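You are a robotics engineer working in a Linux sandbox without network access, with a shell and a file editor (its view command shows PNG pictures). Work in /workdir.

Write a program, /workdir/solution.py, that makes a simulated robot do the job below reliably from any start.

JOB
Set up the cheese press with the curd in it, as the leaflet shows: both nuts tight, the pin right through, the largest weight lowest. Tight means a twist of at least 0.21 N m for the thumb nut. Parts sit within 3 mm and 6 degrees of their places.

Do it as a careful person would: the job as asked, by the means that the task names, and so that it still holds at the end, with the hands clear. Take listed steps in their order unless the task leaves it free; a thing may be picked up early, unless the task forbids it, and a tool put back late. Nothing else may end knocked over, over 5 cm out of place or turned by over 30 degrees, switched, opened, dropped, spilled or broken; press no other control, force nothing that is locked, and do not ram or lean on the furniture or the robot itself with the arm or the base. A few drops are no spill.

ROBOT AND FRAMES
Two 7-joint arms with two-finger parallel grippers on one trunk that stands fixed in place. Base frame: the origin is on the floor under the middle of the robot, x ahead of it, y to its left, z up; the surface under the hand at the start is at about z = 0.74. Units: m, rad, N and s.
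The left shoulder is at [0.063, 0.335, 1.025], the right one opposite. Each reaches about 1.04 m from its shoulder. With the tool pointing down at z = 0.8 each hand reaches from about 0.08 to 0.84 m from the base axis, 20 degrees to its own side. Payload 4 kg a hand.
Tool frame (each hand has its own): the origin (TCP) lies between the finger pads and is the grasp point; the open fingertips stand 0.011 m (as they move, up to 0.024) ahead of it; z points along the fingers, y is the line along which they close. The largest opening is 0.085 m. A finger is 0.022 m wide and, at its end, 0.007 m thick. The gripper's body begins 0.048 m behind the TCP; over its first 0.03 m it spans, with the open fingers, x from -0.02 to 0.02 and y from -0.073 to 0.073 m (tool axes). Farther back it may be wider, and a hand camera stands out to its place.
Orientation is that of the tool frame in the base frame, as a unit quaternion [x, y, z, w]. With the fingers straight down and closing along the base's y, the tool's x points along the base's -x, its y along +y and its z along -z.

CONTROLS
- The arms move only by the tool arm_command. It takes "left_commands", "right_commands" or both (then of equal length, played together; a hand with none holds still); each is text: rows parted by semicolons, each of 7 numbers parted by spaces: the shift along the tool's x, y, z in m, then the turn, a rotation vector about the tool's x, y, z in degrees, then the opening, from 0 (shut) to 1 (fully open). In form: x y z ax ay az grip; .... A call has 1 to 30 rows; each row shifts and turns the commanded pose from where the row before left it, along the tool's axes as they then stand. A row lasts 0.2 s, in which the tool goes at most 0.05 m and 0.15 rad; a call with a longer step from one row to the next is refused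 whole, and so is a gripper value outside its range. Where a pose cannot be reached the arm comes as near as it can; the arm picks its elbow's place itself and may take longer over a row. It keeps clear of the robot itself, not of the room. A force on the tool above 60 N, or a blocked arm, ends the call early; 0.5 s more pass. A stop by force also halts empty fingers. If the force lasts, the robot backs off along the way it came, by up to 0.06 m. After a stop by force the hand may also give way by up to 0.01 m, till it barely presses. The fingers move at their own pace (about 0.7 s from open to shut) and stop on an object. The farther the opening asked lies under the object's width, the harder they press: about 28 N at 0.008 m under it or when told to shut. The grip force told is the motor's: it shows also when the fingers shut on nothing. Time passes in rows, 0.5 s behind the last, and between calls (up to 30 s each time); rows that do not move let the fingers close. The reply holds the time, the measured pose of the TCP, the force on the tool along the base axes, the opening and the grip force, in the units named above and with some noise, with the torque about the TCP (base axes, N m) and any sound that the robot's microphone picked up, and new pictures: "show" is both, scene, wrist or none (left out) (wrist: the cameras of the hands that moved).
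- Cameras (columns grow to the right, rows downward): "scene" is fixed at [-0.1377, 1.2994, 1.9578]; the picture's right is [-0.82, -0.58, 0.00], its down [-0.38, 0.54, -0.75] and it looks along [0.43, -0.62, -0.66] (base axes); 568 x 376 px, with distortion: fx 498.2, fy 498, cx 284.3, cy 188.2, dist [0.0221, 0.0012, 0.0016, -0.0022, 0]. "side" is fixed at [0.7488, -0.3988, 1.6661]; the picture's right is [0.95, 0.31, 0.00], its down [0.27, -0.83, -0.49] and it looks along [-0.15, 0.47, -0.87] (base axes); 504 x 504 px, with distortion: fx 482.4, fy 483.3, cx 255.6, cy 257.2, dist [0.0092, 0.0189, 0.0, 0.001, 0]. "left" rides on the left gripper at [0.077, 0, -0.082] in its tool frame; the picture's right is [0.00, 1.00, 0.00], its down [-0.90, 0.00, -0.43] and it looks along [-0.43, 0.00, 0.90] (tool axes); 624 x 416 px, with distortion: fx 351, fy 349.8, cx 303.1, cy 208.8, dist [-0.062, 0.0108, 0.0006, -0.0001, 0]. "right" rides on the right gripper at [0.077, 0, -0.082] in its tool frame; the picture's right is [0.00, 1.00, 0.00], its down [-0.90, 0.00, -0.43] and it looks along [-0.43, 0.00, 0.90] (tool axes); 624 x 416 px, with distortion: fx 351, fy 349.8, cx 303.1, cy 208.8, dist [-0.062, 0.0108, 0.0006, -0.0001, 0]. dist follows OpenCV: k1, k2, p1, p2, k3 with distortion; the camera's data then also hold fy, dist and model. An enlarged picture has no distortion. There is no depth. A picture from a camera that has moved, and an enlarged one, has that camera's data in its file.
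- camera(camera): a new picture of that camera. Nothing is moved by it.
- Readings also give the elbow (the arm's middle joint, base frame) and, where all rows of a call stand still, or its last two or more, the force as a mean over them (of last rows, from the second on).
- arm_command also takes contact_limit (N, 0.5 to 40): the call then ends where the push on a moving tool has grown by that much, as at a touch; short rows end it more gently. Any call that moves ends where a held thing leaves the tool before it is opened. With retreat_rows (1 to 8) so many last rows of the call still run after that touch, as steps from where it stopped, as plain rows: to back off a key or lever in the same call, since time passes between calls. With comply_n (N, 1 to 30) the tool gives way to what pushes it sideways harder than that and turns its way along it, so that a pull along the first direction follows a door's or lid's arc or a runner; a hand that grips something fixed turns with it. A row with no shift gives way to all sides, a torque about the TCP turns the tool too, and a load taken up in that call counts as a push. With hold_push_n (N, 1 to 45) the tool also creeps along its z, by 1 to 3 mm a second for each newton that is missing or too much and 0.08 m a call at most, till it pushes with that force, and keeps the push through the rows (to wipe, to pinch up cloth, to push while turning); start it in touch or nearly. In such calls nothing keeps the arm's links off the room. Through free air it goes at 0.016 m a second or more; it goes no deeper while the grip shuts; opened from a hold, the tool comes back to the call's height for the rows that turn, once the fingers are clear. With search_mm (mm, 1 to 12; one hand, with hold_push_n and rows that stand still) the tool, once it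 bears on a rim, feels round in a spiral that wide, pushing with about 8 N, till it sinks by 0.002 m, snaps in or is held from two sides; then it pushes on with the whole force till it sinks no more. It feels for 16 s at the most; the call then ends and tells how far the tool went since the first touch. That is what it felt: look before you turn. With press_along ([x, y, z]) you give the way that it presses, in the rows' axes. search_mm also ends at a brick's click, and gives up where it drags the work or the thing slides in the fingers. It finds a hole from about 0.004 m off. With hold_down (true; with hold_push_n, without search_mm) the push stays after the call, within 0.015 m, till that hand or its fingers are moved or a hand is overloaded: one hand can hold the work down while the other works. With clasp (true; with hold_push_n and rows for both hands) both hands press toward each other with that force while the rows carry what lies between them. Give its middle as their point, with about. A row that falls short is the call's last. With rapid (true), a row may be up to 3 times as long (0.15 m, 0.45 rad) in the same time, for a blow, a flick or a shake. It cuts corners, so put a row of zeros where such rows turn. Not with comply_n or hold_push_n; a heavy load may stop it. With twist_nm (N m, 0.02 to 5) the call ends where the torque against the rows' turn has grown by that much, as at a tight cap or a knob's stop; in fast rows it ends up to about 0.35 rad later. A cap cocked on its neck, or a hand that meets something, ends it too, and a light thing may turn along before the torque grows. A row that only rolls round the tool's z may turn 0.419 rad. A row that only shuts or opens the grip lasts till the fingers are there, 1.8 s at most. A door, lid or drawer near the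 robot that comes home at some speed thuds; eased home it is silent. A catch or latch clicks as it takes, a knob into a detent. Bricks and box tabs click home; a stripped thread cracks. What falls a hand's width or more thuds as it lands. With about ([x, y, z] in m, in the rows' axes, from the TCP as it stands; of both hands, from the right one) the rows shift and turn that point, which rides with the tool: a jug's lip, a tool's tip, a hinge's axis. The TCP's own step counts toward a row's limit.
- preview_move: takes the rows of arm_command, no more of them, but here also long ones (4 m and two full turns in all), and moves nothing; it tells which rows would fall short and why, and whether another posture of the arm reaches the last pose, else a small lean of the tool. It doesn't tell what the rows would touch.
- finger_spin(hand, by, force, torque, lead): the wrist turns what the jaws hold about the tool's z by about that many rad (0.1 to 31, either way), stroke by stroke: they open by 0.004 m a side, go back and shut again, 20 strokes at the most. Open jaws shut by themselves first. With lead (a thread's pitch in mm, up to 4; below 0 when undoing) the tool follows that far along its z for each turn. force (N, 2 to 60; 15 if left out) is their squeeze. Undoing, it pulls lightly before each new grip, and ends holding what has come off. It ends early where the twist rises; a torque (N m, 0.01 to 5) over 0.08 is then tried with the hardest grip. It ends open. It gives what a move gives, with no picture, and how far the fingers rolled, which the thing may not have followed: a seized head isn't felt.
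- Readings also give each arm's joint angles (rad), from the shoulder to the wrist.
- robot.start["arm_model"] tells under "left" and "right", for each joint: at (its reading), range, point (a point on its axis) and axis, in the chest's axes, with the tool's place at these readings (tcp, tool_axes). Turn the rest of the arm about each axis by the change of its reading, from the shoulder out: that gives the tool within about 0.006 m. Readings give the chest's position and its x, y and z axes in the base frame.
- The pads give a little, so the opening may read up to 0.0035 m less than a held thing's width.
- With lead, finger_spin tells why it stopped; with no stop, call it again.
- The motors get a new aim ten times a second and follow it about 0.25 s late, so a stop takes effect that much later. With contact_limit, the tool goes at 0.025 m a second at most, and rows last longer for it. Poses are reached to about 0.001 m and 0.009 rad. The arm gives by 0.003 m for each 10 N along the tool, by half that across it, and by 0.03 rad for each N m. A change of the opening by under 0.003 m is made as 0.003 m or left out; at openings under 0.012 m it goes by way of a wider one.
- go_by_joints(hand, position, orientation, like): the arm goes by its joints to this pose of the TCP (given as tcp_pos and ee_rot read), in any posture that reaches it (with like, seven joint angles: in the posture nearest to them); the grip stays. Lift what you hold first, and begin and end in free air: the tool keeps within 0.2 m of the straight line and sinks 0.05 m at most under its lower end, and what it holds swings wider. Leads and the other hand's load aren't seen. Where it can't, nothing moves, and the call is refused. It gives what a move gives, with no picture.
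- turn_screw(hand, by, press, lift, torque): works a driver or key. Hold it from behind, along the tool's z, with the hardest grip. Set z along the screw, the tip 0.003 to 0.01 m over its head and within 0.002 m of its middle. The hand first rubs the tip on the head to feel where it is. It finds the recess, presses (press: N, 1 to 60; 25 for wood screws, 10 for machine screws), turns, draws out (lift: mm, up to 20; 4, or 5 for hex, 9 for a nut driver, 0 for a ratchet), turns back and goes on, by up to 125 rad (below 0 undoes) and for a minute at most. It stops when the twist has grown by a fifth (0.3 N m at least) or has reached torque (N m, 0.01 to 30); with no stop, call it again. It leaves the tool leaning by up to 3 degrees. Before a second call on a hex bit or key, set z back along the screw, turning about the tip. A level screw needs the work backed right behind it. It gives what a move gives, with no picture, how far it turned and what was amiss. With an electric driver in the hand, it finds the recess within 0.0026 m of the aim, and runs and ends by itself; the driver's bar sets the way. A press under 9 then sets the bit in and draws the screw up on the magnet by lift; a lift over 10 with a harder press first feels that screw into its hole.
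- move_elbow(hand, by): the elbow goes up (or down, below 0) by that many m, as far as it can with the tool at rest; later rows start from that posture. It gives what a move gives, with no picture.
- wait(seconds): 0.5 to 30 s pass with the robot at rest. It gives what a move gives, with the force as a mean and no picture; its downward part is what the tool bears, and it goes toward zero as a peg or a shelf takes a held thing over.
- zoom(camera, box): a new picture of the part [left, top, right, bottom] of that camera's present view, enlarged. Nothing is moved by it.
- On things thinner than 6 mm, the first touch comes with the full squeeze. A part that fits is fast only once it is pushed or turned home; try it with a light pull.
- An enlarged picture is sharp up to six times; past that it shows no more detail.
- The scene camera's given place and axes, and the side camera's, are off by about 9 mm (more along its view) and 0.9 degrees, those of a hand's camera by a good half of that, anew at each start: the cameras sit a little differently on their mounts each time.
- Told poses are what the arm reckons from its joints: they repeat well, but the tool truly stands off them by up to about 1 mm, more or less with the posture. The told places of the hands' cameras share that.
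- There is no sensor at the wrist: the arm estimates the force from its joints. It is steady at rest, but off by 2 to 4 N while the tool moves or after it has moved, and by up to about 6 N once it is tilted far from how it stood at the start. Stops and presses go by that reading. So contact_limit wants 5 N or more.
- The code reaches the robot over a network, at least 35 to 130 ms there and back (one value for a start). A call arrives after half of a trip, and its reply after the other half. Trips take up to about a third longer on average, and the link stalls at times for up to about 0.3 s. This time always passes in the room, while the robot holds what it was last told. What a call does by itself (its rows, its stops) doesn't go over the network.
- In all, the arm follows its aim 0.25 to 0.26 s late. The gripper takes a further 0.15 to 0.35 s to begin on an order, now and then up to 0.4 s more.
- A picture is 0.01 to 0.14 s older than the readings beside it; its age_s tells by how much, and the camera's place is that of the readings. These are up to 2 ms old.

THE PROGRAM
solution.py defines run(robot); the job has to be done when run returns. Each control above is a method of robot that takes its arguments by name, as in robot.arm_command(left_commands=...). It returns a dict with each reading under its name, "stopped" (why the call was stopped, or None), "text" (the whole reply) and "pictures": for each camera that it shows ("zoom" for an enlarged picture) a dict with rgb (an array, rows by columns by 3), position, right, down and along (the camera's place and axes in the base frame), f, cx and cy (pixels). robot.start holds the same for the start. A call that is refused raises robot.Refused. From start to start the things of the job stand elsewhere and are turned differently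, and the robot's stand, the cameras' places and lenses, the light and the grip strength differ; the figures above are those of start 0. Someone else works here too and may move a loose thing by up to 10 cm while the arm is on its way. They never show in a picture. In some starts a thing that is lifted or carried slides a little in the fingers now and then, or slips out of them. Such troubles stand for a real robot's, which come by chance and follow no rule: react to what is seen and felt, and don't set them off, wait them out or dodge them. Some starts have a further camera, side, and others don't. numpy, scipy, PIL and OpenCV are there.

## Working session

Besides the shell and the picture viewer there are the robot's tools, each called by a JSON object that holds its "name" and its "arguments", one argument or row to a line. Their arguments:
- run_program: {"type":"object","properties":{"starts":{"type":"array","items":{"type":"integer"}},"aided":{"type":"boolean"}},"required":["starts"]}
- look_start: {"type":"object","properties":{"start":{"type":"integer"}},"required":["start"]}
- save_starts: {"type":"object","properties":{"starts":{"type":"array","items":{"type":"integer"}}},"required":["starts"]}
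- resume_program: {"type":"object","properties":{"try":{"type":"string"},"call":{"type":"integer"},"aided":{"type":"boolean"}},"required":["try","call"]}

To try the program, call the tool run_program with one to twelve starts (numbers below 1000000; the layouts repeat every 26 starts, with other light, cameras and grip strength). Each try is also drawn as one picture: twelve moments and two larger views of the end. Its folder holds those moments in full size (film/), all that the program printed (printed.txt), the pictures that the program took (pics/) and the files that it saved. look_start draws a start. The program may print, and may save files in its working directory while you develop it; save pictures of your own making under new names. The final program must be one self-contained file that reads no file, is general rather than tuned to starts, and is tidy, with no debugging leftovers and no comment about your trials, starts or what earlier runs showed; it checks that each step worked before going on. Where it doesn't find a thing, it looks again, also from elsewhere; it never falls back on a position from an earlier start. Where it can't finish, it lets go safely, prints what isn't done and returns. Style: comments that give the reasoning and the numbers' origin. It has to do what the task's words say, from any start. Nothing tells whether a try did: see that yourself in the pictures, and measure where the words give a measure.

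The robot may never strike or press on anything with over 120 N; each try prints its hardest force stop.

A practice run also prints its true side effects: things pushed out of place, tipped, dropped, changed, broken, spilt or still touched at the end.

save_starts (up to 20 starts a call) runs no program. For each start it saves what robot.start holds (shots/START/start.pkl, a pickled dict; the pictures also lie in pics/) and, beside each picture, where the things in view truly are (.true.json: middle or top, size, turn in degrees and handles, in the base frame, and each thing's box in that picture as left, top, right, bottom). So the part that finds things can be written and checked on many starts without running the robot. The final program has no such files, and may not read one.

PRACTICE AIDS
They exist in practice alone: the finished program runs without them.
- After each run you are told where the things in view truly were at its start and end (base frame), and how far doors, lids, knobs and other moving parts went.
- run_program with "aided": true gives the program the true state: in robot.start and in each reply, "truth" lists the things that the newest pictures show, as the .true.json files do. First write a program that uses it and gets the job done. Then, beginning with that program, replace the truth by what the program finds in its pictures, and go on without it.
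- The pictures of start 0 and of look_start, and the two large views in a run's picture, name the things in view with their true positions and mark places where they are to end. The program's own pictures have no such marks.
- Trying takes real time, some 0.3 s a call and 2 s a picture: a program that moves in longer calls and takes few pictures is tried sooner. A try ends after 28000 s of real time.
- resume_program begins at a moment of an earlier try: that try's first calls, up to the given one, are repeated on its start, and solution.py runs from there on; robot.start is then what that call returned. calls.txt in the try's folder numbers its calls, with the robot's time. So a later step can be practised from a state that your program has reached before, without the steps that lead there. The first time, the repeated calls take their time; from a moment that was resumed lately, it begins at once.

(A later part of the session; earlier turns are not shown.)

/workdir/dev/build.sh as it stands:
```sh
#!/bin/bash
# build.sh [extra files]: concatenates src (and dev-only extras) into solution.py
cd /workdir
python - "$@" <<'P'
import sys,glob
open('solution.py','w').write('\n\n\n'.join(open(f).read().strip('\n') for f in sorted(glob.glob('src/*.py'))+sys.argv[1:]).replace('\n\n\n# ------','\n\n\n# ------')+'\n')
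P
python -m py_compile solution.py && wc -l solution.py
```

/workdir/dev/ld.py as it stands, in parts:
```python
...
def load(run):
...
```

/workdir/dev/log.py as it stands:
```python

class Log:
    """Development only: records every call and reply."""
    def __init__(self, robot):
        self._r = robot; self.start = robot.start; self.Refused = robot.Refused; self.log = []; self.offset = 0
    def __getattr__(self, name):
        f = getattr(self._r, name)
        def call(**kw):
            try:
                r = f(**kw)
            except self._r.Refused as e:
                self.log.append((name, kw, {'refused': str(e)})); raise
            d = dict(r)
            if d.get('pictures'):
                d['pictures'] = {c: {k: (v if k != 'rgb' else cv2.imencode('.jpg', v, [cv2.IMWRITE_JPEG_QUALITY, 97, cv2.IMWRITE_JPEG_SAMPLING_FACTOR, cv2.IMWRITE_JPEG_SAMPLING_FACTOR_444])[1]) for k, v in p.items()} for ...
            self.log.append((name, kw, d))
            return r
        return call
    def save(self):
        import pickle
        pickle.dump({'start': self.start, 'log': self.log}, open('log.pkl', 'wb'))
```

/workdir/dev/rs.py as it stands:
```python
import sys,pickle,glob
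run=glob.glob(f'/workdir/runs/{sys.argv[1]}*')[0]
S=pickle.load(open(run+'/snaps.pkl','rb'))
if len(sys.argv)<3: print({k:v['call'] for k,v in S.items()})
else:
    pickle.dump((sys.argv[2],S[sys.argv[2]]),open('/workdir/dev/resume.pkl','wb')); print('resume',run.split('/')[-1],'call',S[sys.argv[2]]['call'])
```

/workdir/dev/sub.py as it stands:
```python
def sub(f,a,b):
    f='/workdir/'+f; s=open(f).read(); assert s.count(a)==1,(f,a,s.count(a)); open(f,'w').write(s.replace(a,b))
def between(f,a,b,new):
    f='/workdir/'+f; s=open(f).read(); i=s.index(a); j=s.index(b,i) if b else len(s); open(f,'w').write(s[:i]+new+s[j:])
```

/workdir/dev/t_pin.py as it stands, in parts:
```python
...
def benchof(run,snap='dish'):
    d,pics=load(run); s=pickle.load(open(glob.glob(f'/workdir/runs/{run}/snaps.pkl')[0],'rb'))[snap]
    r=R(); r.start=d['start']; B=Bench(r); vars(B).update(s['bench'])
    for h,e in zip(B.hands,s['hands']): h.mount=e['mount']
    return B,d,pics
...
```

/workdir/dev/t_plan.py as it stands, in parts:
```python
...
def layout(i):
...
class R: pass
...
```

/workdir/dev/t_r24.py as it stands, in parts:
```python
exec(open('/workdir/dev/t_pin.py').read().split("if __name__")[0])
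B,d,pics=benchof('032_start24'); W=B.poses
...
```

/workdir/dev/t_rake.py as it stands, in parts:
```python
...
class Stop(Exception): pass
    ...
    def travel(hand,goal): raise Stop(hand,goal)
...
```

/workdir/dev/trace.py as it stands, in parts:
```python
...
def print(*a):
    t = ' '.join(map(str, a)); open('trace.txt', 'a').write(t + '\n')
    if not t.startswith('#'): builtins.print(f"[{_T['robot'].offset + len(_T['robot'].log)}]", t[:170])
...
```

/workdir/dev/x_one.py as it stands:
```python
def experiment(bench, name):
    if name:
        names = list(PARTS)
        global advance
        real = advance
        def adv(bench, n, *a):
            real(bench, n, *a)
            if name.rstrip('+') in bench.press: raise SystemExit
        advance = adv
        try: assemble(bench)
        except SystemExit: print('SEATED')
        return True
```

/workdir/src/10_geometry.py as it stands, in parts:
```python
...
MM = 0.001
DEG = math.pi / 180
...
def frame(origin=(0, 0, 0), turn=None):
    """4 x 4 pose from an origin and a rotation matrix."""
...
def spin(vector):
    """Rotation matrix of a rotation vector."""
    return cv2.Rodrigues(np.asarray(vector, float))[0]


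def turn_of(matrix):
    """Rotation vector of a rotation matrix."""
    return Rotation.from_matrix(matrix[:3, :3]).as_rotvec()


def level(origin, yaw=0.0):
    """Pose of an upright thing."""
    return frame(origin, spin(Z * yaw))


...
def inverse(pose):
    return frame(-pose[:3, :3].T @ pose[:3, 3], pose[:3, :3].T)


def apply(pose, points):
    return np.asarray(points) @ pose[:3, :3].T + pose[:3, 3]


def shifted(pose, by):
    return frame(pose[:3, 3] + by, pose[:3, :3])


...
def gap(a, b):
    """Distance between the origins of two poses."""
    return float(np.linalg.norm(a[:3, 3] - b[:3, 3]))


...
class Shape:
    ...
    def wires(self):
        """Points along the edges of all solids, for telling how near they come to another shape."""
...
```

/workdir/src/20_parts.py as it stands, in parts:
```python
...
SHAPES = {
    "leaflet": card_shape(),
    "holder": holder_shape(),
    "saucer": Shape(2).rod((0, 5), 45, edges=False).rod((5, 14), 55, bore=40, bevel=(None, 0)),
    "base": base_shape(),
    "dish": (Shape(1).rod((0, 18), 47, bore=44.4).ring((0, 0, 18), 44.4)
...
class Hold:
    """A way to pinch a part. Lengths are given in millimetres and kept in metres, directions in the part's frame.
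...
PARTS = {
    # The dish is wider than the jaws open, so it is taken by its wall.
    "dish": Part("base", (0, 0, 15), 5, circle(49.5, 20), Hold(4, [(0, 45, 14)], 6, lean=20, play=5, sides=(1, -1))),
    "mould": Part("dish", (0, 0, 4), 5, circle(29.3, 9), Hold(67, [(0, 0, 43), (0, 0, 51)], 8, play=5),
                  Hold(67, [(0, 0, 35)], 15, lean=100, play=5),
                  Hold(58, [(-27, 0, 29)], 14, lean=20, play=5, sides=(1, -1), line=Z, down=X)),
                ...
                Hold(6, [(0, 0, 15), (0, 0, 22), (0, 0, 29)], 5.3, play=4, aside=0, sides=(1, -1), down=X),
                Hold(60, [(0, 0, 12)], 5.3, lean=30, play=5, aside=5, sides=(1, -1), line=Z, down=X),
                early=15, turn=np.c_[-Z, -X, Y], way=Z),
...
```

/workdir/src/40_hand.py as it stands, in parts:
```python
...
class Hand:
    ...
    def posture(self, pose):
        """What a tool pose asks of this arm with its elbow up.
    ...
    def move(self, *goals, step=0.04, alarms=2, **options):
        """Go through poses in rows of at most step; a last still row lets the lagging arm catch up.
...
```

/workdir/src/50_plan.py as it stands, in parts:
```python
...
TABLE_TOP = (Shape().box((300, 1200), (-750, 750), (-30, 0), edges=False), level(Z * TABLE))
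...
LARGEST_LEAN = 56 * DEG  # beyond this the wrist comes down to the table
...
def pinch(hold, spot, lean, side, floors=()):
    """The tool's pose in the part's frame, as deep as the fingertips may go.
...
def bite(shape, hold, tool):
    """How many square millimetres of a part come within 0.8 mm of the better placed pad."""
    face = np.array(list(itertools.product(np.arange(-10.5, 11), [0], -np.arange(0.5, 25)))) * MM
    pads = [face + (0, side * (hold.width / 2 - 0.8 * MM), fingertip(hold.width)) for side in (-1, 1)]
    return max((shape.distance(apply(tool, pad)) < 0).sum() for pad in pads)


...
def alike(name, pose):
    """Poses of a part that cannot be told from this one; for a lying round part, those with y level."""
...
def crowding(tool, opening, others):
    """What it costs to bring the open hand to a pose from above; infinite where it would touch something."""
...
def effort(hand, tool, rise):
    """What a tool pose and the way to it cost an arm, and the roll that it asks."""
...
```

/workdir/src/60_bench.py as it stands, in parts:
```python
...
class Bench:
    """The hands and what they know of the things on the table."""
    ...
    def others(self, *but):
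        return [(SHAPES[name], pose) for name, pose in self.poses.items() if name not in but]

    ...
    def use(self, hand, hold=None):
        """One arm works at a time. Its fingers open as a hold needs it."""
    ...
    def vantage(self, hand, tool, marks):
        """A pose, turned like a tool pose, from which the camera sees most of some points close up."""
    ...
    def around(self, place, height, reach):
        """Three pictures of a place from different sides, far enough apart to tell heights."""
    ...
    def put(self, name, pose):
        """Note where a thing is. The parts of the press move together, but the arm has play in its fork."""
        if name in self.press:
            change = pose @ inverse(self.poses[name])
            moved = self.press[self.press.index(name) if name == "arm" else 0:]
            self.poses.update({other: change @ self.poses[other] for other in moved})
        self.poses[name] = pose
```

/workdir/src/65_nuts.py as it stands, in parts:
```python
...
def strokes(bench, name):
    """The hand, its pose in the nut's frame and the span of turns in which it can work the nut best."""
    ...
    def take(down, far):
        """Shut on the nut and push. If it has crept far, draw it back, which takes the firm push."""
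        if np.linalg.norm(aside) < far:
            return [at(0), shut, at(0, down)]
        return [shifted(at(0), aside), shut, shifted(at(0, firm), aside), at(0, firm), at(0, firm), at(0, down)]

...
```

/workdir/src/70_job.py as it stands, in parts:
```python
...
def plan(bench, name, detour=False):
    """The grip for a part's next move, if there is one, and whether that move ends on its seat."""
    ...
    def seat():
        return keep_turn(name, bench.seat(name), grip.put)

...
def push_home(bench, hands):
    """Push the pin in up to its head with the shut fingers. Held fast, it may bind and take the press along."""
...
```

```bash
cd /workdir && cat dev/t_plan.py | head -30; cat > dev/t_path.py <<'P'
exec(open('/workdir/dev/t_plan.py').read().split("if __name__")[0])
def trace(*a): pass
f=lambda h,T:(np.array(h.posture(T))/[MM,DEG,DEG,DEG,DEG,DEG]).round().astype(int).tolist()
for i in map(int,sys.argv[1:]) if len(sys.argv)>1 else range(26):
    r=R(); r.start=pickle.load(open(f'/workdir/shots/{i}/start.pkl','rb')); B=Bench(r)
    B.poses=W=layout(i)
    o=f'{i:2d}'; t0=time.time(); tag=['']
    b=W['base']; W['leaflet']=frame([b[0,3]+0.19,b[1,3],0.751],spin(-Y*55*DEG))
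    B.table=Delaunay(np.vstack([apply(pose, shape.wires)[:, :2] for shape, pose in B.others()]))
    def mock(h):
        def play(items,start=None,**kw):
            global o
            bad=[]; last=h.pose; ps=[]
            for it in items:
                if not np.ndim(it): h.width=h.opening=it; continue
                assert gap(last,it)<=.05 and np.linalg.norm(turn_of(inverse(last)@it))<=.15
                last=it; ps.append(it); p=h.posture(it)
                if p.stretch>.728 or p.bend>115*DEG or abs(p.roll)>170*DEG or p.lean<0 or p.stretch<.29: bad.append(it)
            if bad: o+=f'\n     {tag[0]} {h.side} {len(bad)}/{len(ps)} {f(h,bad[len(bad)//2])} z {bad[len(bad)//2][2,3]:.2f}'
            if h.load and ps:
                lo=max(apply(p@h.load[1],h.load[0].middle)[2] for p in ps)
                if lo>1.06: o+=f'\n     {tag[0]} high {lo:.2f}'
            h.pose=last; h.joints=np.array([0,0,0,0,0,1,h.roll_sign*h.posture(last).roll])
        h.play=play; h.pose=h.home; play([h.home]); h.note=lambda r:None
    for h in B.hands: mock(h)
    for n,p in PARTS.items():
      try:
        for k in range(3):
            if n=='pin':
                tag[0]='pin closeup'; hh=min(B.hands,key=lambda hand: np.linalg.norm(hand.shoulder[:2]-W[n][:2,3])); hh.look=lambda *a:None; B.around(W[n][:3,3],.2,.07)
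            g,direct=plan(B,n); h=g.hand
            tag[0]=n+' go'; B.use(h,g.hold); K=g.take@inverse(g.held); T=g.put@inverse(g.held)
            pts=apply(W[n],SHAPES[n].wires[::3]); B.travel(h,B.vantage(h,K,pts[pts[:,2]>pts[:,2].mean()])); B.travel(h,shifted(K,.025*Z))
            h.width=g.hold.width; h.load=(SHAPES[n],g.held); del W[n]; tag[0]=n+' carry'
            if direct:
                B.travel(h,B.vantage(h,T,apply(W[p.on],p.marks))); B.travel(h,shifted(T,-(p.depth+.012)*(g.put[:3,:3]@p.way)))
            else: B.travel(h,shifted(T,.025*Z))
            h.load=None; h.width=g.hold.opening; h.move(shifted(T,.045*Z)); W[n]=g.put
            if direct: break
        W[n]=B.seat(n)
        if 'nut' in n:
            tag[0]=n+' screw'; h,tool,low,span=strokes(B,n); B.use(h,p.holds[0]); B.travel(h,shifted(W[n],.025*Z)@level(0,low+span)@tool)
            for h in B.hands: h.look=lambda *a:None
            tag[0]='review'; B.around(apply(b,.03*Z),.34,.2)
        if n=='pin':
            tag[0]='push'; h.force=0; push_home(B,[h])
      except Trouble as e: o+=f'\n     {tag[0]} TROUBLE {e}'; W[n]=B.seat(n); h.load=None
    print(o,'  %.0fs'%(time.time()-t0),flush=True)
P
(timeout 560 python dev/t_path.py 24 0 1 2 3 4 5 6 7 8 9 10 11 > /tmp/r1.txt 2>&1 &  timeout 560 python dev/t_path.py 12 13 14 15 16 17 18 19 20 21 22 23 25 > /tmp/r2.txt 2>&1; wait); cat /tmp/r1.txt /tmp/r2.txt
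```

```text
exec(open('/workdir/dev/geo.py').read())
import time,sys
def layout(i):
    W={}; tr=sorted(truth(i),key=lambda t:-t['centre'][1]); nuts=['first nut','second nut']
    for t in tr:
        n=[k for k,v in TN.items() if v==t['name']][0]
        if 'nut' in n: n=nuts.pop(0)
        R=spin(Z*t['yaw']*DEG)
        if n=='pin':
            R=R@spin(X*t['tilt']*DEG)@np.c_[-Z,-X,Y]; W[n]=frame(np.array(t['centre'])-R@[0,0,.012],R)
            W[n][2,3]+=max(0,TABLE-apply(W[n],SHAPES[n].wires)[:,2].min())
        else:
            c=np.array(CENTRE.get(n,(0,0,0)))*MM*[1,1,0]; W[n]=frame(np.r_[t['centre'][:2],TABLE+.005*(n=='curd')]-R@c,R)
    return W
class R: pass
if __name__=='__main__':
  for i in map(int,sys.argv[1:]) if len(sys.argv)>1 else range(26):
    r=R(); r.start=pickle.load(open(f'/workdir/shots/{i}/start.pkl','rb')); H=[Hand(r,s) for s in ('left','right')]
    W=layout(i); o=f'{i:2d}'; t0=time.time()
    for n,p in PARTS.items():
        seat=W[p.on]@p.seat
        g=best_grip(H,n,W[n],alike(n,seat),[TABLE_TOP]+[(SHAPES[k],v) for k,v in W.items() if k!=n])
        if g.hand: T=g.put@inverse(g.held); o+=f" {n[:3]} {g.hand.side[0].upper()}{math.acos(min(1,-T[2,2]))/DEG*np.sign(T[2,0]+.01):3.0f} {g.cost:4.1f}"
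        else: o+=f" {n[:3]} ---------"
        W[n]=seat
    print(o,'%.0fs'%(time.time()-t0),flush=True)
24   30s
Traceback (most recent call last):
  File "/workdir/dev/t_path.py", line 32, in <module>
    tag[0]=n+' go'; B.use(h,g.hold); K=g.take@inverse(g.held); T=g.put@inverse(g.held)
                                              ~~~~~~~^^^^^^^^
  File "/workdir/src/10_geometry.py", line 55, in inverse
    return frame(-pose[:3, :3].T @ pose[:3, 3], pose[:3, :3].T)
                  ~~~~^^^^^^^^
TypeError: 'NoneType' object is not subscriptable
12
     dish carry left 2/17 [731, -22, 70, 13, 98, 72] z 0.90
     dish carry left 1/10 [728, -22, 69, 16, 95, 72] z 0.89   28s
Traceback (most recent call last):
  File "/workdir/dev/t_path.py", line 32, in <module>
    tag[0]=n+' go'; B.use(h,g.hold); K=g.take@inverse(g.held); T=g.put@inverse(g.held)
                                              ~~~~~~~^^^^^^^^
  File "/workdir/src/10_geometry.py", line 55, in inverse
    return frame(-pose[:3, :3].T @ pose[:3, 3], pose[:3, :3].T)
                  ~~~~^^^^^^^^
TypeError: 'NoneType' object is not subscriptable
```

```bash
cd /workdir && sed -i "s/g,direct=plan(B,n); h=g.hand/g,direct=plan(B,n); h=g.hand\n            if not h: tag[0]=n; print(i,n,W[n][:3,3],W[n][:3,2],(inverse(W['holder'])@W[n])[:3,3]*1000 if 'holder' in W else '');  raise Trouble('no grip')/" dev/t_path.py; (timeout 560 python dev/t_path.py 0 1 2 3 4 5 6 7 8 9 10 11 > /tmp/r1.txt 2>&1 &  timeout 560 python dev/t_path.py 13 14 15 16 17 18 19 20 21 22 23 25 > /tmp/r2.txt 2>&1; wait); cat /tmp/r1.txt /tmp/r2.txt
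```

```text
0 pin [ 0.82 -0.18  0.76] [-0.67  0.22  0.71] [ 61.13 -30.29  17.99]
Traceback (most recent call last):
  File "/workdir/dev/t_path.py", line 32, in <module>
    if not h: tag[0]=n; print(i,n,W[n][:3,3],W[n][:3,2],(inverse(W['holder'])@W[n])[:3,3]*1000 if 'holder' in W else '');  raise Trouble('no grip')
                                                                                                                           ^^^^^^^^^^^^^^^^^^^^^^^^
Trouble: no grip

During handling of the above exception, another exception occurred:

Traceback (most recent call last):
  File "/workdir/dev/t_path.py", line 48, in <module>
    except Trouble as e: o+=f'\n     {tag[0]} TROUBLE {e}'; W[n]=B.seat(n); h.load=None
                                                                            ^^^^^^
AttributeError: 'NoneType' object has no attribute 'load' and no __dict__ for setting new attributes
13 pin [ 0.9  -0.18  0.75] [-0.44 -0.9   0.  ] [18.21 95.26  7.44]
Traceback (most recent call last):
  File "/workdir/dev/t_path.py", line 32, in <module>
    if not h: tag[0]=n; print(i,n,W[n][:3,3],W[n][:3,2],(inverse(W['holder'])@W[n])[:3,3]*1000 if 'holder' in W else '');  raise Trouble('no grip')
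                                                                                                                           ^^^^^^^^^^^^^^^^^^^^^^^^
Trouble: no grip

During handling of the above exception, another exception occurred:

Traceback (most recent call last):
  File "/workdir/dev/t_path.py", line 48, in <module>
    except Trouble as e: o+=f'\n     {tag[0]} TROUBLE {e}'; W[n]=B.seat(n); h.load=None
                                                                            ^^^^^^
AttributeError: 'NoneType' object has no attribute 'load' and no __dict__ for setting new attributes
```

```bash
cd /workdir && grep -h "plan pin" runs/04[39]*/trace.txt runs/03[3-9]*/trace.txt | cut -c1-120 | head -40; grep -A12 "plan pin" runs/043_start39/trace.txt | grep -v survey | cut -c1-160 | head -60; cat > dev/t_p13.py <<'P'
exec(open('/workdir/dev/t_pin.py').read().split("if __name__")[0])
for run in sys.argv[1:]:
    B,d,pics=benchof(run,'pin'); W=B.poses; n='pin'; part=PARTS[n]; shape=SHAPES[n]
    print(run,W[n][:3,3],W[n][:3,2])
    others=[TABLE_TOP,*B.others(n)]
    for hi,hold in enumerate(part.holds):
      for (rank,spot),lean,side,pose in itertools.product(enumerate(hold.spots),np.arange(-52.5,53,7.5)*DEG,hold.sides,alike(n,W[n])):
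        down=-pose[2,:3]; reach=(shape.wires@down).max()
        if down@spin(hold.line*lean)@hold.down<math.cos(LARGEST_LEAN): continue
        tool=pinch(hold,spot,lean,side,[(down,reach-spot@down-2.3*MM)])
        e=min(effort(h,pose@tool,.07*Z)[0] for h in B.hands)
        if e<math.inf: print('  hold',hi,rank,'lean %.0f side %d'%(lean/DEG,side),'effort %.1f'%e,'bite',bite(shape,hold,tool),'crowd %.1f'%crowding(pose@tool,hold.opening,[*others,(shape,pose)]))
    g,direct=plan(B,n); print(g.hand and (g.hand.side,part.holds.index(g.hold),g.cost,direct))
P
python dev/t_p13.py 043_start39 043_start26
```

```text
#601 plan pin: left direct cost 5.0 lean 30 take [686.9 35.0 -2.9] put [495.0 26.5 -20.9]
#630 plan pin: left direct cost 1.9 lean 15 take [691.9 54.6 -6.4] put [573.8 50.8 -17.8]
#393 plan pin: right relay cost 3.6 lean 15 take [684.7 54.4 32.2] put [609.2 44.6 -46.4]
#413 plan pin: left direct cost 1.2 lean 0 take [458.3 33.6 74.9] put [637.8 74.5 -28.1]
#470 plan pin: right relay cost 0.2 lean 0 take [612.7 55.7 -19.8] put [653.2 62.6 -71.1]
#490 plan pin: left direct cost 0.6 lean 0 take [456.3 32.8 39.3] put [691.4 84.8 -5.2]
#415 plan pin: right relay cost 9.8 lean 38 take [696.2 45.6 44.9] put [484.8 13.7 19.9]
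#437 plan pin: left direct cost 0.6 lean 0 take [497.5 38.7 41.7] put [690.6 84.6 -6.2]
#410 plan pin: right relay cost 2.1 lean 0 take [577.6 49.8 3.3] put [552.8 46.2 8.7]
#430 plan pin: right direct cost 3.3 lean 23 take [473.0 12.0 9.6] put [635.9 51.8 23.0]
#459 plan pin: right direct cost 3.4 lean 23 take [528.1 18.3 3.5] put [635.6 51.8 23.0]
#539 plan pin: right direct cost 3.4 lean 23 take [528.8 18.4 3.3] put [634.6 51.6 23.2]
#669 plan pin: right relay cost 13.8 lean 46 take [582.9 37.9 57.2] put [485.9 48.5 97.0]
#431 plan pin: right relay cost 0.0 lean 0 take [658.7 63.1 47.8] put [601.0 53.5 45.9]
#451 plan pin: left direct cost 0.5 lean 0 take [474.1 35.6 -29.5] put [680.7 82.4 -15.8]
#379 plan pin: right relay cost 3.1 lean 0 take [626.3 57.7 37.1] put [604.4 54.0 -47.0]
#396 plan pin: left direct cost 0.9 lean 0 take [485.2 36.9 65.8] put [584.3 67.1 -15.1]
#370 plan pin: right relay cost 0.4 lean 0 take [660.2 65.3 27.6] put [663.2 64.6 -41.7]
#391 plan pin: left relay cost 3.9 lean 15 take [499.5 31.2 47.6] put [504.2 45.3 108.6]
#407 plan pin: left direct cost 0.9 lean 0 take [479.5 36.4 -87.5] put [604.5 69.7 -13.1]
#542 plan pin: right relay cost 4.6 lean 15 take [702.0 58.5 -13.1] put [567.4 32.6 -15.2]
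#562 plan pin: left direct cost 0.5 lean 0 take [446.8 31.1 8.9] put [671.3 80.4 -10.3]
#377 plan pin: right relay cost 4.4 lean 23 take [707.3 52.7 -15.1] put [622.4 55.1 -82.3]
#397 plan pin: left direct cost 0.6 lean 0 take [453.9 32.0 40.5] put [596.5 68.7 -3.2]
#629 plan pin: right relay cost 4.5 lean 23 take [708.9 53.5 -15.0] put [622.4 55.1 -82.3]
#649 plan pin: left direct cost 0.6 lean 0 take [458.5 33.4 39.5] put [596.3 68.6 -2.8]
#656 plan pin: right relay cost 2.3 lean 0 take [649.5 61.6 10.0] put [637.2 59.6 -43.8]
#676 plan pin: left direct cost 1.0 lean 0 take [469.9 34.8 71.9] put [700.8 87.3 7.4]
#713 plan pin: left direct cost 1.3 lean 8 take [597.3 54.4 99.3] put [660.9 70.9 8.2]
#415 plan pin: right relay cost 9.8 lean 38 take [696.2 45.6 44.9] put [484.8 13.7 19.9]
#418 measure pin: 0.89 332 [0.0 0.2 0.3] [0.4 -0.2 0.1] z 7.8 tilt 89.8
#420 measure pin: 0.84 689 [-0.3 0.1 0.9] [0.7 -0.3 0.2] z 8.8 tilt 90.6
#421 at pin: t 991 off [-0.4 0.0 0.1] [-0.3 0.0 0.2] F [2.1 0.4 0.0] w 70.6 sq 0 
#422 shut pin: t 992 off [-0.3 0.1 0.5] [-0.3 0.0 0.2] F [2.0 0.4 0.4] w 60.1 sq 35 
#425 held pin: 0.89 303 [-0.7 0.1 1.4] [-0.0 -0.4 0.0] z 31.9 tilt 90.2
--
#437 plan pin: left direct cost 0.6 lean 0 take [497.5 38.7 41.7] put [690.6 84.6 -6.2]
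#440 measure pin: 0.82 356 [0.4 -0.0 0.3] [-2.7 -1.5 0.6] z 7.7 tilt 86.7
#442 measure pin: 0.80 713 [-0.2 0.2 -0.8] [0.5 0.3 0.0] z 7.0 tilt 87.3
#443 at pin: t 1051 off [0.3 0.5 -0.1] [-0.2 0.2 -0.0] F [2.3 1.3 -0.2] w 28.1 sq 0 
#444 shut pin: t 1052 off [0.4 0.5 0.1] [-0.2 0.1 0.0] F [2.3 1.4 0.0] w 14.8 sq 35 
#447 held pin: 0.83 283 [0.1 0.1 0.0] [0.0 -0.3 -0.0] z 246.4 tilt 90.1
#447 measure rail: 0.75 393 [0.2 -0.2 0.0] [0.0 0.0 0.2] z 115.0 tilt 0.0
#449 held pin: 0.88 283 [-0.0 -0.0 0.0] [-0.0 0.2 -0.0] z 167.5 tilt 90.0
#454 over pin: t 1067 off [-0.4 0.3 0.2] [0.1 -0.1 0.0] F [-1.5 1.2 -0.1] w 14.8 sq 34 
#455 in pin: t 1070 off [-0.8 -0.3 -0.1] [-0.1 0.3 0.0] F [-2.4 1.6 0.2] w 14.8 sq 35  0.8
#456 held pin: 0.97 101 [-0.0 -0.1 -0.1] [-0.0 0.1 -0.0] z 167.9 tilt 90.2
#456 true pin: t 1070 off [0.1 -0.2 -0.1] [-0.1 0.2 0.0] F [-2.4 1.6 0.2] w 14.8 sq 35 
#459 measure rail: 0.94 295 [-0.5 -0.1 0.0] [0.0 0.0 -0.3] z 115.0 tilt 0.0
043_start39 [ 0.9  -0.18  0.75] [-0.42 -0.91 -0.04]
  hold 1 2 lean 52 side 1 effort 10.3 bite 0 crowd 0.0
  hold 1 2 lean 52 side -1 effort 17.4 bite 0 crowd inf
  hold 2 0 lean 30 side 1 effort 3.8 bite 86 crowd 0.1
  hold 2 0 lean 30 side -1 effort 6.4 bite 86 crowd 0.1
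  hold 2 0 lean 38 side 1 effort 3.5 bite 75 crowd 0.1
  hold 2 0 lean 38 side -1 effort 7.2 bite 75 crowd 0.1
  hold 2 0 lean 45 side 1 effort 5.1 bite 66 crowd 0.1
  hold 2 0 lean 45 side -1 effort 10.2 bite 66 crowd inf
  hold 2 0 lean 52 side 1 effort 6.9 bite 49 crowd 0.1
  hold 2 0 lean 52 side -1 effort 13.7 bite 49 crowd inf
('right', 2, np.float64(8.371536225069333), False)
043_start26 [ 0.83 -0.18  0.75] [-0.95  0.31 -0.02]
  hold 0 0 lean 15 side 1 effort 3.4 bite 100 crowd 0.4
  hold 0 0 lean 15 side -1 effort 4.9 bite 100 crowd 0.4
  hold 0 0 lean 22 side 1 effort 1.4 bite 91 crowd inf
  hold 0 0 lean 22 side -1 effort 3.5 bite 91 crowd inf
  hold 0 0 lean 30 side 1 effort 2.4 bite 79 crowd inf
  hold 0 0 lean 30 side -1 effort 5.3 bite 79 crowd inf
  hold 0 0 lean 38 side 1 effort 3.7 bite 68 crowd inf
  hold 0 0 lean 38 side -1 effort 7.8 bite 68 crowd inf
  hold 0 0 lean 45 side 1 effort 5.3 bite 59 crowd inf
  hold 0 0 lean 45 side -1 effort 10.8 bite 59 crowd inf
  hold 0 0 lean 52 side 1 effort 7.1 bite 42 crowd inf
  hold 0 0 lean 52 side -1 effort 14.4 bite 42 crowd inf
  hold 0 1 lean 22 side 1 effort 1.4 bite 75 crowd 0.0
  hold 0 1 lean 22 side -1 effort 3.5 bite 75 crowd 0.0
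  hold 0 1 lean 30 side 1 effort 2.4 bite 75 crowd 0.0
  hold 0 1 lean 30 side -1 effort 5.4 bite 75 crowd 0.0
  hold 0 1 lean 38 side 1 effort 3.7 bite 74 crowd 0.0
  hold 0 1 lean 38 side -1 effort 7.8 bite 74 crowd 0.0
  hold 0 1 lean 45 side 1 effort 5.3 bite 74 crowd 0.0
  hold 0 1 lean 45 side -1 effort 10.8 bite 74 crowd 0.0
  hold 0 1 lean 52 side 1 effort 7.1 bite 66 crowd inf
  hold 0 1 lean 52 side -1 effort 14.4 bite 66 crowd inf
  hold 0 2 lean 22 side 1 effort 1.4 bite 57 crowd 0.0
  hold 0 2 lean 22 side -1 effort 3.5 bite 57 crowd 0.0
  hold 0 2 lean 30 side 1 effort 2.4 bite 61 crowd 0.0
  hold 0 2 lean 30 side -1 effort 5.4 bite 61 crowd 0.0
  hold 0 2 lean 38 side 1 effort 3.7 bite 64 crowd 0.0
  hold 0 2 lean 38 side -1 effort 7.8 bite 64 crowd 0.0
  hold 0 2 lean 45 side 1 effort 5.3 bite 73 crowd 0.0
  hold 0 2 lean 45 side -1 effort 10.8 bite 73 crowd 0.0
  hold 0 2 lean 52 side 1 effort 7.1 bite 73 crowd 0.0
  hold 0 2 lean 52 side -1 effort 14.4 bite 73 crowd inf
  hold 1 0 lean 15 side 1 effort 0.9 bite 75 crowd inf
  hold 1 0 lean 15 side -1 effort 2.3 bite 75 crowd inf
  hold 1 0 lean 22 side 1 effort 1.4 bite 54 crowd inf
  hold 1 0 lean 22 side -1 effort 3.4 bite 54 crowd inf
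  hold 1 0 lean 30 side 1 effort 2.4 bite 45 crowd inf
  hold 1 0 lean 30 side -1 effort 5.3 bite 45 crowd inf
  hold 1 0 lean 38 side 1 effort 3.7 bite 40 crowd inf
  hold 1 0 lean 38 side -1 effort 7.7 bite 40 crowd inf
  hold 1 0 lean 45 side 1 effort 5.3 bite 39 crowd inf
  hold 1 0 lean 45 side -1 effort 10.7 bite 39 crowd inf
  hold 1 0 lean 52 side 1 effort 7.1 bite 39 crowd inf
  hold 1 0 lean 52 side -1 effort 14.3 bite 39 crowd inf
  hold 1 1 lean 15 side 1 effort 0.7 bite 73 crowd inf
  hold 1 1 lean 15 side -1 effort 2.1 bite 73 crowd inf
  hold 1 1 lean 22 side 1 effort 1.4 bite 53 crowd inf
  hold 1 1 lean 22 side -1 effort 3.4 bite 53 crowd inf
  hold 1 1 lean 30 side 1 effort 2.4 bite 42 crowd inf
  hold 1 1 lean 30 side -1 effort 5.2 bite 42 crowd inf
  hold 1 1 lean 38 side 1 effort 3.7 bite 38 crowd inf
  hold 1 1 lean 38 side -1 effort 7.7 bite 38 crowd inf
  hold 1 1 lean 45 side 1 effort 5.3 bite 38 crowd inf
  hold 1 1 lean 45 side -1 effort 10.7 bite 38 crowd inf
  hold 1 1 lean 52 side 1 effort 7.1 bite 30 crowd 0.3
  hold 1 1 lean 52 side -1 effort 14.3 bite 30 crowd inf
  hold 1 2 lean 15 side 1 effort 0.6 bite 62 crowd inf
  hold 1 2 lean 15 side -1 effort 2.0 bite 62 crowd inf
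  hold 1 2 lean 22 side 1 effort 1.4 bite 40 crowd inf
  hold 1 2 lean 22 side -1 effort 3.3 bite 40 crowd inf
  hold 1 2 lean 30 side 1 effort 2.4 bite 27 crowd inf
  hold 1 2 lean 30 side -1 effort 5.2 bite 27 crowd inf
  hold 1 2 lean 38 side 1 effort 3.7 bite 18 crowd 0.2
  hold 1 2 lean 38 side -1 effort 7.7 bite 18 crowd 0.2
  hold 1 2 lean 45 side 1 effort 5.3 bite 12 crowd 0.2
  hold 1 2 lean 45 side -1 effort 10.7 bite 12 crowd 0.2
  hold 1 2 lean 52 side 1 effort 7.1 bite 2 crowd 0.1
  hold 1 2 lean 52 side -1 effort 14.3 bite 2 crowd inf
  hold 2 0 lean -52 side 1 effort 13.5 bite 71 crowd inf
  hold 2 0 lean -52 side -1 effort 6.9 bite 71 crowd 0.2
  hold 2 0 lean -45 side 1 effort 9.9 bite 82 crowd 0.2
  hold 2 0 lean -45 side -1 effort 5.1 bite 82 crowd 0.2
  hold 2 0 lean -38 side 1 effort 6.9 bite 92 crowd 0.2
  hold 2 0 lean -38 side -1 effort 3.6 bite 92 crowd 0.2
  hold 2 0 lean -30 side 1 effort 5.1 bite 99 crowd 0.2
  hold 2 0 lean -30 side -1 effort 2.9 bite 99 crowd 0.2
  hold 2 0 lean -22 side 1 effort 4.9 bite 110 crowd 0.2
  hold 2 0 lean -22 side -1 effort 3.7 bite 110 crowd 0.2
('right', 0, np.float64(3.580504159598498), False)
```

```bash
cd /workdir && python - <<'P'
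exec(open('dev/sub.py').read())
sub('src/20_parts.py','Hold(60, [(0, 0, 12)], 5.3, lean=30, play=5, aside=5,','Hold(60, [(0, 0, 12)], 5.3, play=5, aside=7,')
sub('dev/t_plan.py',"R=R@spin(X*t['tilt']*DEG)@np.c_[-Z,-X,Y]","R=R@spin(X*t['tilt']*DEG*(t['tilt']<30))@np.c_[-Z,-X,Y]")
sub('dev/t_path.py',"h.load=None\n    print","[setattr(h,'load',None) for h in B.hands]\n    print")
P
(timeout 570 python dev/t_path.py 0 1 2 3 4 5 6 7 8 9 10 11 > /tmp/r1.txt 2>&1 &  timeout 570 python dev/t_path.py 13 14 15 16 17 18 19 20 21 22 23 25 > /tmp/r2.txt 2>&1; wait); cat /tmp/r1.txt /tmp/r2.txt
```

```text
 0   23s
 1   16s
 2   20s
 3
     first nut screw left 2/15 [730, -11, 66, 14, 100, -118] z 0.94
     review left 1/20 [730, -11, 66, 14, 100, -118] z 0.94   27s
 4   18s
 5
     dish carry left 1/15 [732, -18, 71, 10, 96, 68] z 0.90
     dish carry left 1/12 [732, -18, 71, 10, 96, 68] z 0.90   24s
 6   16s
 7   20s
 8
     first nut screw left 4/19 [735, -11, 69, 4, 107, 42] z 0.96
     review left 1/14 [733, -11, 68, 9, 103, 49] z 0.94   24s
 9   16s
10   20s
11
     dish carry left 1/20 [731, -29, 67, 13, 101, 61] z 0.94   16s
13
     first nut screw left 4/19 [733, -11, 68, 7, 105, 42] z 0.96
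     review left 1/14 [732, -11, 67, 11, 102, 48] z 0.94   27s
14   23s
15   24s
16   17s
17   24s
18   16s
19   22s
20
     first nut screw left 1/7 [730, -14, 66, 13, 101, 41] z 0.95
     review left 1/13 [730, -14, 66, 14, 100, 41] z 0.95   15s
21   24s
22
     dish carry left 1/19 [731, -14, 69, 12, 99, 48] z 0.91   21s
23
     dish carry right 2/17 [738, 28, 72, 0, 108, 95] z 0.94
     dish carry right 1/10 [735, 28, 73, 0, 107, 95] z 0.93   21s
25   23s
```

```bash
cd /workdir && dev/build.sh dev/log.py dev/trace.py dev/x_job.py dev/x_one.py; python dev/rs.py 049_start33 "pin++++"
```

```text
2145 solution.py
resume 049_start33 call 603
```

{"name": "resume_program", "arguments": {
  "try": "049_start33",
  "call": 603
}}

```text
start 33: the program ran to its end; ended at 1875 s after 186 calls; force stops 0; side effects: none; picture: runs/054_start33/film.png
truly, at the start (base frame, m): cheese press base middle [0.708, 0.038, 0.812], turned 90.0 degrees; whey dish middle [0.612, 0.281, 0.749], turned -69.0 degrees; cheese mould middle [0.495, 0.436, 0.769], turned -126.0 degrees; round of curd middle [0.766, 0.281, 0.766], turned -92.0 degrees; wooden follower middle [0.855, 0.411, 0.754], turned 27.0 degrees; head rail middle [0.466, 0.04, 0.772], turned 82.0 degrees; press plunger middle [0.584, 0.057, 0.771], turned -98.0 degrees; press arm middle [0.53, 0.047, 0.769], turned -90.0 degrees; pivot pin middle [0.635, -0.217, 0.747], turned 98.0 degrees; large iron weight middle [0.638, -0.395, 0.746], turned -129.0 degrees; middle iron weight middle [0.595, -0.115, 0.746], turned -3.0 degrees; small iron weight middle [0.469, -0.131, 0.746], turned -8.0 degrees; thumb nut middle [0.474, 0.224, 0.747], turned 100.0 degrees; thumb nut middle [0.404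, -0.209, 0.747], turned -33.0 degrees; pin holder middle [0.702, -0.21, 0.753], turned -90.0 degrees; curd saucer middle [0.766, 0.281, 0.747], turned -92.0 degrees
truly, at the end (base frame, m): cheese press base middle [0.707, 0.038, 0.812], turned 89.0 degrees; whey dish middle [0.707, 0.017, 0.764], turned -88.0 degrees; cheese mould middle [0.707, 0.018, 0.788], turned -173.0 degrees; round of curd middle [0.708, 0.017, 0.785], turned -109.0 degrees; wooden follower middle [0.708, 0.018, 0.82], turned -34.0 degrees; head rail middle [0.707, -0.009, 0.887], turned 88.0 degrees; press plunger middle [0.708, 0.019, 0.865], turned -100.0 degrees; press arm middle [0.709, 0.038, 0.924], turned 88.0 degrees; pivot pin middle [0.71, -0.098, 0.908], turned 88.0 degrees; large iron weight middle [0.638, -0.395, 0.746], turned -129.0 degrees; middle iron weight middle [0.595, -0.115, 0.746], turned -3.0 degrees; small iron weight middle [0.469, -0.131, 0.746], turned -8.0 degrees; thumb nut middle [0.709, 0.082, 0.876], turned 72.0 degrees; thumb nut middle [0.705, -0.046, 0.876], turned -89.0 degrees; pin holder middle [0.702, -0.21, 0.753], turned -90.0 degrees; leaflet middle [0.952, 0.066, 0.873], turned -87.0 degrees
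[621] the pin is hemmed in; drawing it out
[649] the pin is hemmed in; drawing it out
[755] the pin stands 6 mm off its seat; looking again
[789] SEATED
```

```bash
cd /workdir; grep -v "survey" runs/054_start33/trace.txt | cut -c1-170 | uniq | head -90
```

```text
#615 measure pin: 0.63 978 [-36.5 -7.9 -8.9] [-12.3 14.0 87.4] z 7.1 tilt 88.2
#621 measure pin: 0.72 1055 [0.1 -0.0 0.3] [-1.2 -0.2 0.0] z 7.7 tilt 89.4
the pin is hemmed in; drawing it out
#628 at pin: t 1361 off [0.5 -0.1 3.1] [-0.4 -0.1 0.3] F [2.3 -0.2 0.3] w 0.0 sq 35 
#629 raked pin: t 1365 off [0.3 0.6 -1.1] [0.1 0.0 -0.1] F [0.8 -1.4 -1.9] w 0.0 sq 35 
#643 measure pin: 0.70 1054 [-0.7 -0.4 -4.8] [-10.4 1.1 0.4] z 7.3 tilt 89.5
#649 measure pin: 0.70 1056 [-0.0 -0.3 1.0] [-0.1 0.2 -0.1] z 8.3 tilt 89.5
the pin is hemmed in; drawing it out
#653 at pin: t 1483 off [-0.4 0.0 3.9] [-0.3 -0.2 0.0] F [0.2 -0.8 -0.5] w 0.0 sq 36 
#654 raked pin: t 1487 off [0.9 1.5 -2.1] [0.1 -0.1 0.1] F [1.3 -0.2 -1.6] w 0.0 sq 35 
#665 joints : left [0.1 0.7 -0.6 2.0 1.4 0.6 -1.8] [-0.4 0.1 -0.6 -0.0 1.4 0.3 -1.2] 0.6
#668 measure pin: 0.71 1052 [-1.4 0.1 0.8] [1.1 0.1 2.7] z 8.3 tilt 88.6
#671 joints : left [0.1 0.7 -0.6 2.0 1.4 0.6 -1.8] [-0.4 0.1 -0.6 -0.0 1.4 0.3 -1.2] 0.6
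#674 measure pin: 0.69 1053 [0.2 0.1 0.3] [0.3 0.1 0.1] z 8.5 tilt 88.4
#674 plan pin: right relay cost 13.4 lean 46 take [577.0 36.9 57.4] put [485.8 48.4 96.7]
#678 measure pin: 0.86 337 [-0.1 -0.2 -2.2] [-3.1 0.2 -0.9] z 6.8 tilt 91.5
#680 measure pin: 0.78 670 [-0.3 0.2 1.2] [1.8 -0.2 0.6] z 7.7 tilt 89.6
#681 at pin: t 1609 off [-0.3 0.2 -0.5] [-0.0 0.0 -0.1] F [1.7 -3.4 1.6] w 70.7 sq 0 
#682 shut pin: t 1611 off [-0.5 0.3 -0.2] [-0.0 0.0 -0.1] F [1.1 -3.4 2.2] w 59.2 sq 44 
#685 held pin: 0.92 273 [-0.5 -0.4 1.0] [0.0 0.4 -0.0] z 34.5 tilt 79.9
#695 measure pin: 0.64 1010 [1.8 2.3 -4.8] [-7.9 4.5 0.5] z 7.2 tilt 89.1
#695 plan pin: left relay cost 0.3 lean 0 take [544.3 45.1 81.6] put [562.1 47.6 23.8]
#698 measure pin: 0.71 360 [-1.2 -0.9 3.3] [-2.0 1.1 -0.2] z 10.9 tilt 91.4
#700 measure pin: 0.72 714 [0.6 0.9 -2.3] [2.7 -1.5 0.0] z 8.0 tilt 88.3
#702 at pin: t 1667 off [0.4 -0.4 -0.1] [0.2 0.1 -0.2] F [0.2 -0.3 -1.4] w 27.4 sq 0 
#703 shut pin: t 1668 off [0.4 -0.4 1.1] [0.2 0.1 0.2] F [0.4 -0.5 -1.3] w 14.8 sq 44 
#706 held pin: 0.91 222 [-2.1 0.0 4.0] [-0.0 3.2 0.0] z 28.9 tilt 93.2
#715 measure pin: 0.63 1004 [1.1 -2.2 0.4] [0.6 0.3 0.3] z 7.7 tilt 89.4
#715 plan pin: right direct cost 3.0 lean 23 take [585.1 58.5 107.8] put [626.1 50.5 24.0]
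#719 measure pin: 0.86 356 [-0.4 0.2 -0.8] [-0.3 -0.2 -0.1] z 7.0 tilt 89.7
#721 measure pin: 0.81 678 [0.0 0.1 0.6] [0.7 0.4 -0.0] z 7.4 tilt 88.9
#722 at pin: t 1716 off [-0.4 0.4 -0.3] [-0.1 -0.1 0.1] F [1.3 -3.7 0.7] w 26.6 sq 0 
#723 shut pin: t 1717 off [-0.4 0.4 -0.1] [-0.0 0.0 0.0] F [1.2 -3.7 0.9] w 14.8 sq 43 
#726 held pin: 0.90 169 [0.3 -0.1 -0.4] [0.0 -1.0 0.0] z 206.4 tilt 88.8
#726 measure rail: 0.82 312 [-0.1 0.8 0.0] [0.0 0.0 -0.0] z 115.0 tilt 0.0
#726 measure arm: 0.79 276 [0.9 0.4 0.0] [0.0 0.0 -0.0] z 156.0 tilt 0.0
#726 text arm: gap 0.5
#728 held pin: 0.96 168 [0.3 0.0 -0.2] [-0.0 0.4 -0.0] z 167.4 tilt 90.3
#733 over pin: t 1731 off [0.0 0.2 0.2] [-0.1 -0.5 -0.3] F [0.2 -2.7 0.8] w 14.8 sq 44 
#734 measure base: 0.74 337 [-0.9 -0.8 0.0] [0.0 0.0 -0.1] z 0.0 tilt 0.0
#736 measure base: 0.61 380 [-0.9 -0.8 0.0] [0.0 0.0 -0.1] z 0.0 tilt 0.0
#736 text pin: back 46.0 gave [-0.  0.  0.] [ 1.1 -3.3  1.4]
#738 measure base: 0.59 389 [-1.0 -1.0 0.0] [0.0 0.0 -0.1] z 0.0 tilt 0.0
#738 text pin: back 38.8 gave [-0.2 -0.2  0. ] [ 3.  -3.3  1.8]
#740 measure base: 0.61 396 [-0.7 -0.9 0.0] [0.0 0.0 -0.1] z 0.0 tilt 0.0
#740 text pin: back 32.8 gave [-0.1 -0.3  0. ] [ 2.4 -0.9  3.6]
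#742 measure base: 0.61 410 [-1.1 -0.7 0.0] [0.0 0.0 -0.1] z 0.0 tilt 0.0
#742 text pin: back 26.0 gave [-0.4 -0.2  0. ] [ 2.2 -2.6  4.5]
#744 measure base: 0.73 414 [-1.3 -0.2 0.0] [0.0 0.0 0.0] z 0.0 tilt 0.0
#744 text pin: back 18.0 gave [-0.6  0.5  0. ] [ 2.2 -1.5  5.5]
#745 in pin: t 1742 off [0.5 -0.6 0.2] [0.1 -0.0 -0.4] F [1.5 -2.6 4.7] w 14.8 sq 44  0.5
#746 held pin: 0.89 147 [0.2 -0.0 -0.5] [0.0 -1.7 0.0] z 168.4 tilt 88.3
#746 true pin: t 1742 off [16.0 -0.9 0.3] [0.1 1.7 -0.4] F [1.5 -2.6 4.7] w 14.8 sq 44 
#751 pushed pin: t 1750 off [3.2 -1.0 2.5] [0.2 -0.1 -0.0] F [-0.7 -4.2 0.6] w 0.0 sq 35 stopped in row 10 
#755 measure rail: 0.96 108 [-1.4 -0.6 0.0] [0.0 0.0 -0.5] z 115.0 tilt 0.0
#755 measure pin: 0.60 247 [3.9 -0.4 1.3] [-0.0 -0.2 -1.6] z 169.4 tilt 90.2
#755 text pin: off seat [ 0.1 -6.   1.4]
the pin stands 6 mm off its seat; looking again
#762 measure base: 0.81 1607 [-0.8 -1.3 0.0] [0.0 0.0 -0.4] z 0.0 tilt 0.0
#775 measure pin: 0.57 714 [0.1 -0.4 -0.2] [-6.5 1.0 -0.5] z 167.2 tilt 87.9
#775 measure rail: 0.85 1334 [0.4 0.4 0.0] [0.0 0.0 -0.2] z 115.0 tilt 0.0
#781 measure pin: 0.55 717 [-0.1 -0.1 0.6] [-0.3 -0.3 -0.1] z 167.8 tilt 88.2
#781 measure rail: 0.83 1333 [-0.0 0.1 0.0] [0.0 0.0 0.1] z 115.0 tilt 0.0
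#785 pushed pin: t 1871 off [-0.4 -0.1 1.0] [-0.0 -0.2 -0.1] F [2.3 -3.0 3.3] w 0.0 sq 34 
#789 measure rail: 0.93 102 [-0.5 0.2 0.0] [0.0 0.0 -0.0] z 115.0 tilt 0.0
#789 measure pin: 0.66 244 [1.1 0.5 2.6] [-0.0 0.1 -0.7] z 170.6 tilt 89.9
#789 text pin: off seat [ 0.2 -1.6  2.6]
SEATED
```

```bash
cd /workdir && ls src dev | head -100 && wc -l src/*.py && grep -n "push_home" src/*.py
```

```text
dev:
b
ba.py
ba009.pkl
build.sh
final.sh
geo.py
jf.py
jf2.py
jf3.py
jf4.py
jfL.pkl
kin.py
ld.py
lg.py
lib0.py
log.py
lp.py
m0.png
m12.png
m18.png
m24.png
m6.png
models0.py
mont.py
mz.py
pp.py
resume.pkl
roll.pkl
rs.py
s18.png
s7.png
sl.py
src.py
sub.py
t1.py
t2.py
t_arm.py
t_arm2.py
t_bite.py
t_bite2.py
t_cal.py
t_cal2.py
t_cal3.py
t_cu.py
t_curd.py
t_dbg.py
t_drag.py
t_feed.py
t_feed2.py
t_gap.py
t_hang.py
t_p13.py
t_p25.py
t_path.py
t_pin.py
t_plan.py
t_plan2.py
t_plan3.py
t_plan4.py
t_plan5.py
t_r24.py
t_rake.py
t_reach.py
t_seek.py
t_stud.py
t_sv.py
t_sv2.py
t_tumble.py
t_under.py
t_van.py
t_votes.py
t_w.py
t_wall.py
tg.py
tr.py
trace.py
v.png
v1.png
x_exp.py
x_job.py
x_one.py
x_pin2.py
x_pins.py
x_sabotage.py
x_survey.py

src:
00_head.py
10_geometry.py
20_parts.py
30_vision.py
40_hand.py
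50_plan.py
60_bench.py
65_nuts.py
70_job.py
80_run.py
    17 src/00_head.py
   224 src/10_geometry.py
   192 src/20_parts.py
   290 src/30_vision.py
   296 src/40_hand.py
   127 src/50_plan.py
   301 src/60_bench.py
   102 src/65_nuts.py
   461 src/70_job.py
    12 src/80_run.py
  2022 total
src/70_job.py:329:def push_home(bench, hands):
src/70_job.py:382:        hand = push_home(bench, [hand] if hand else bench.hands)
```

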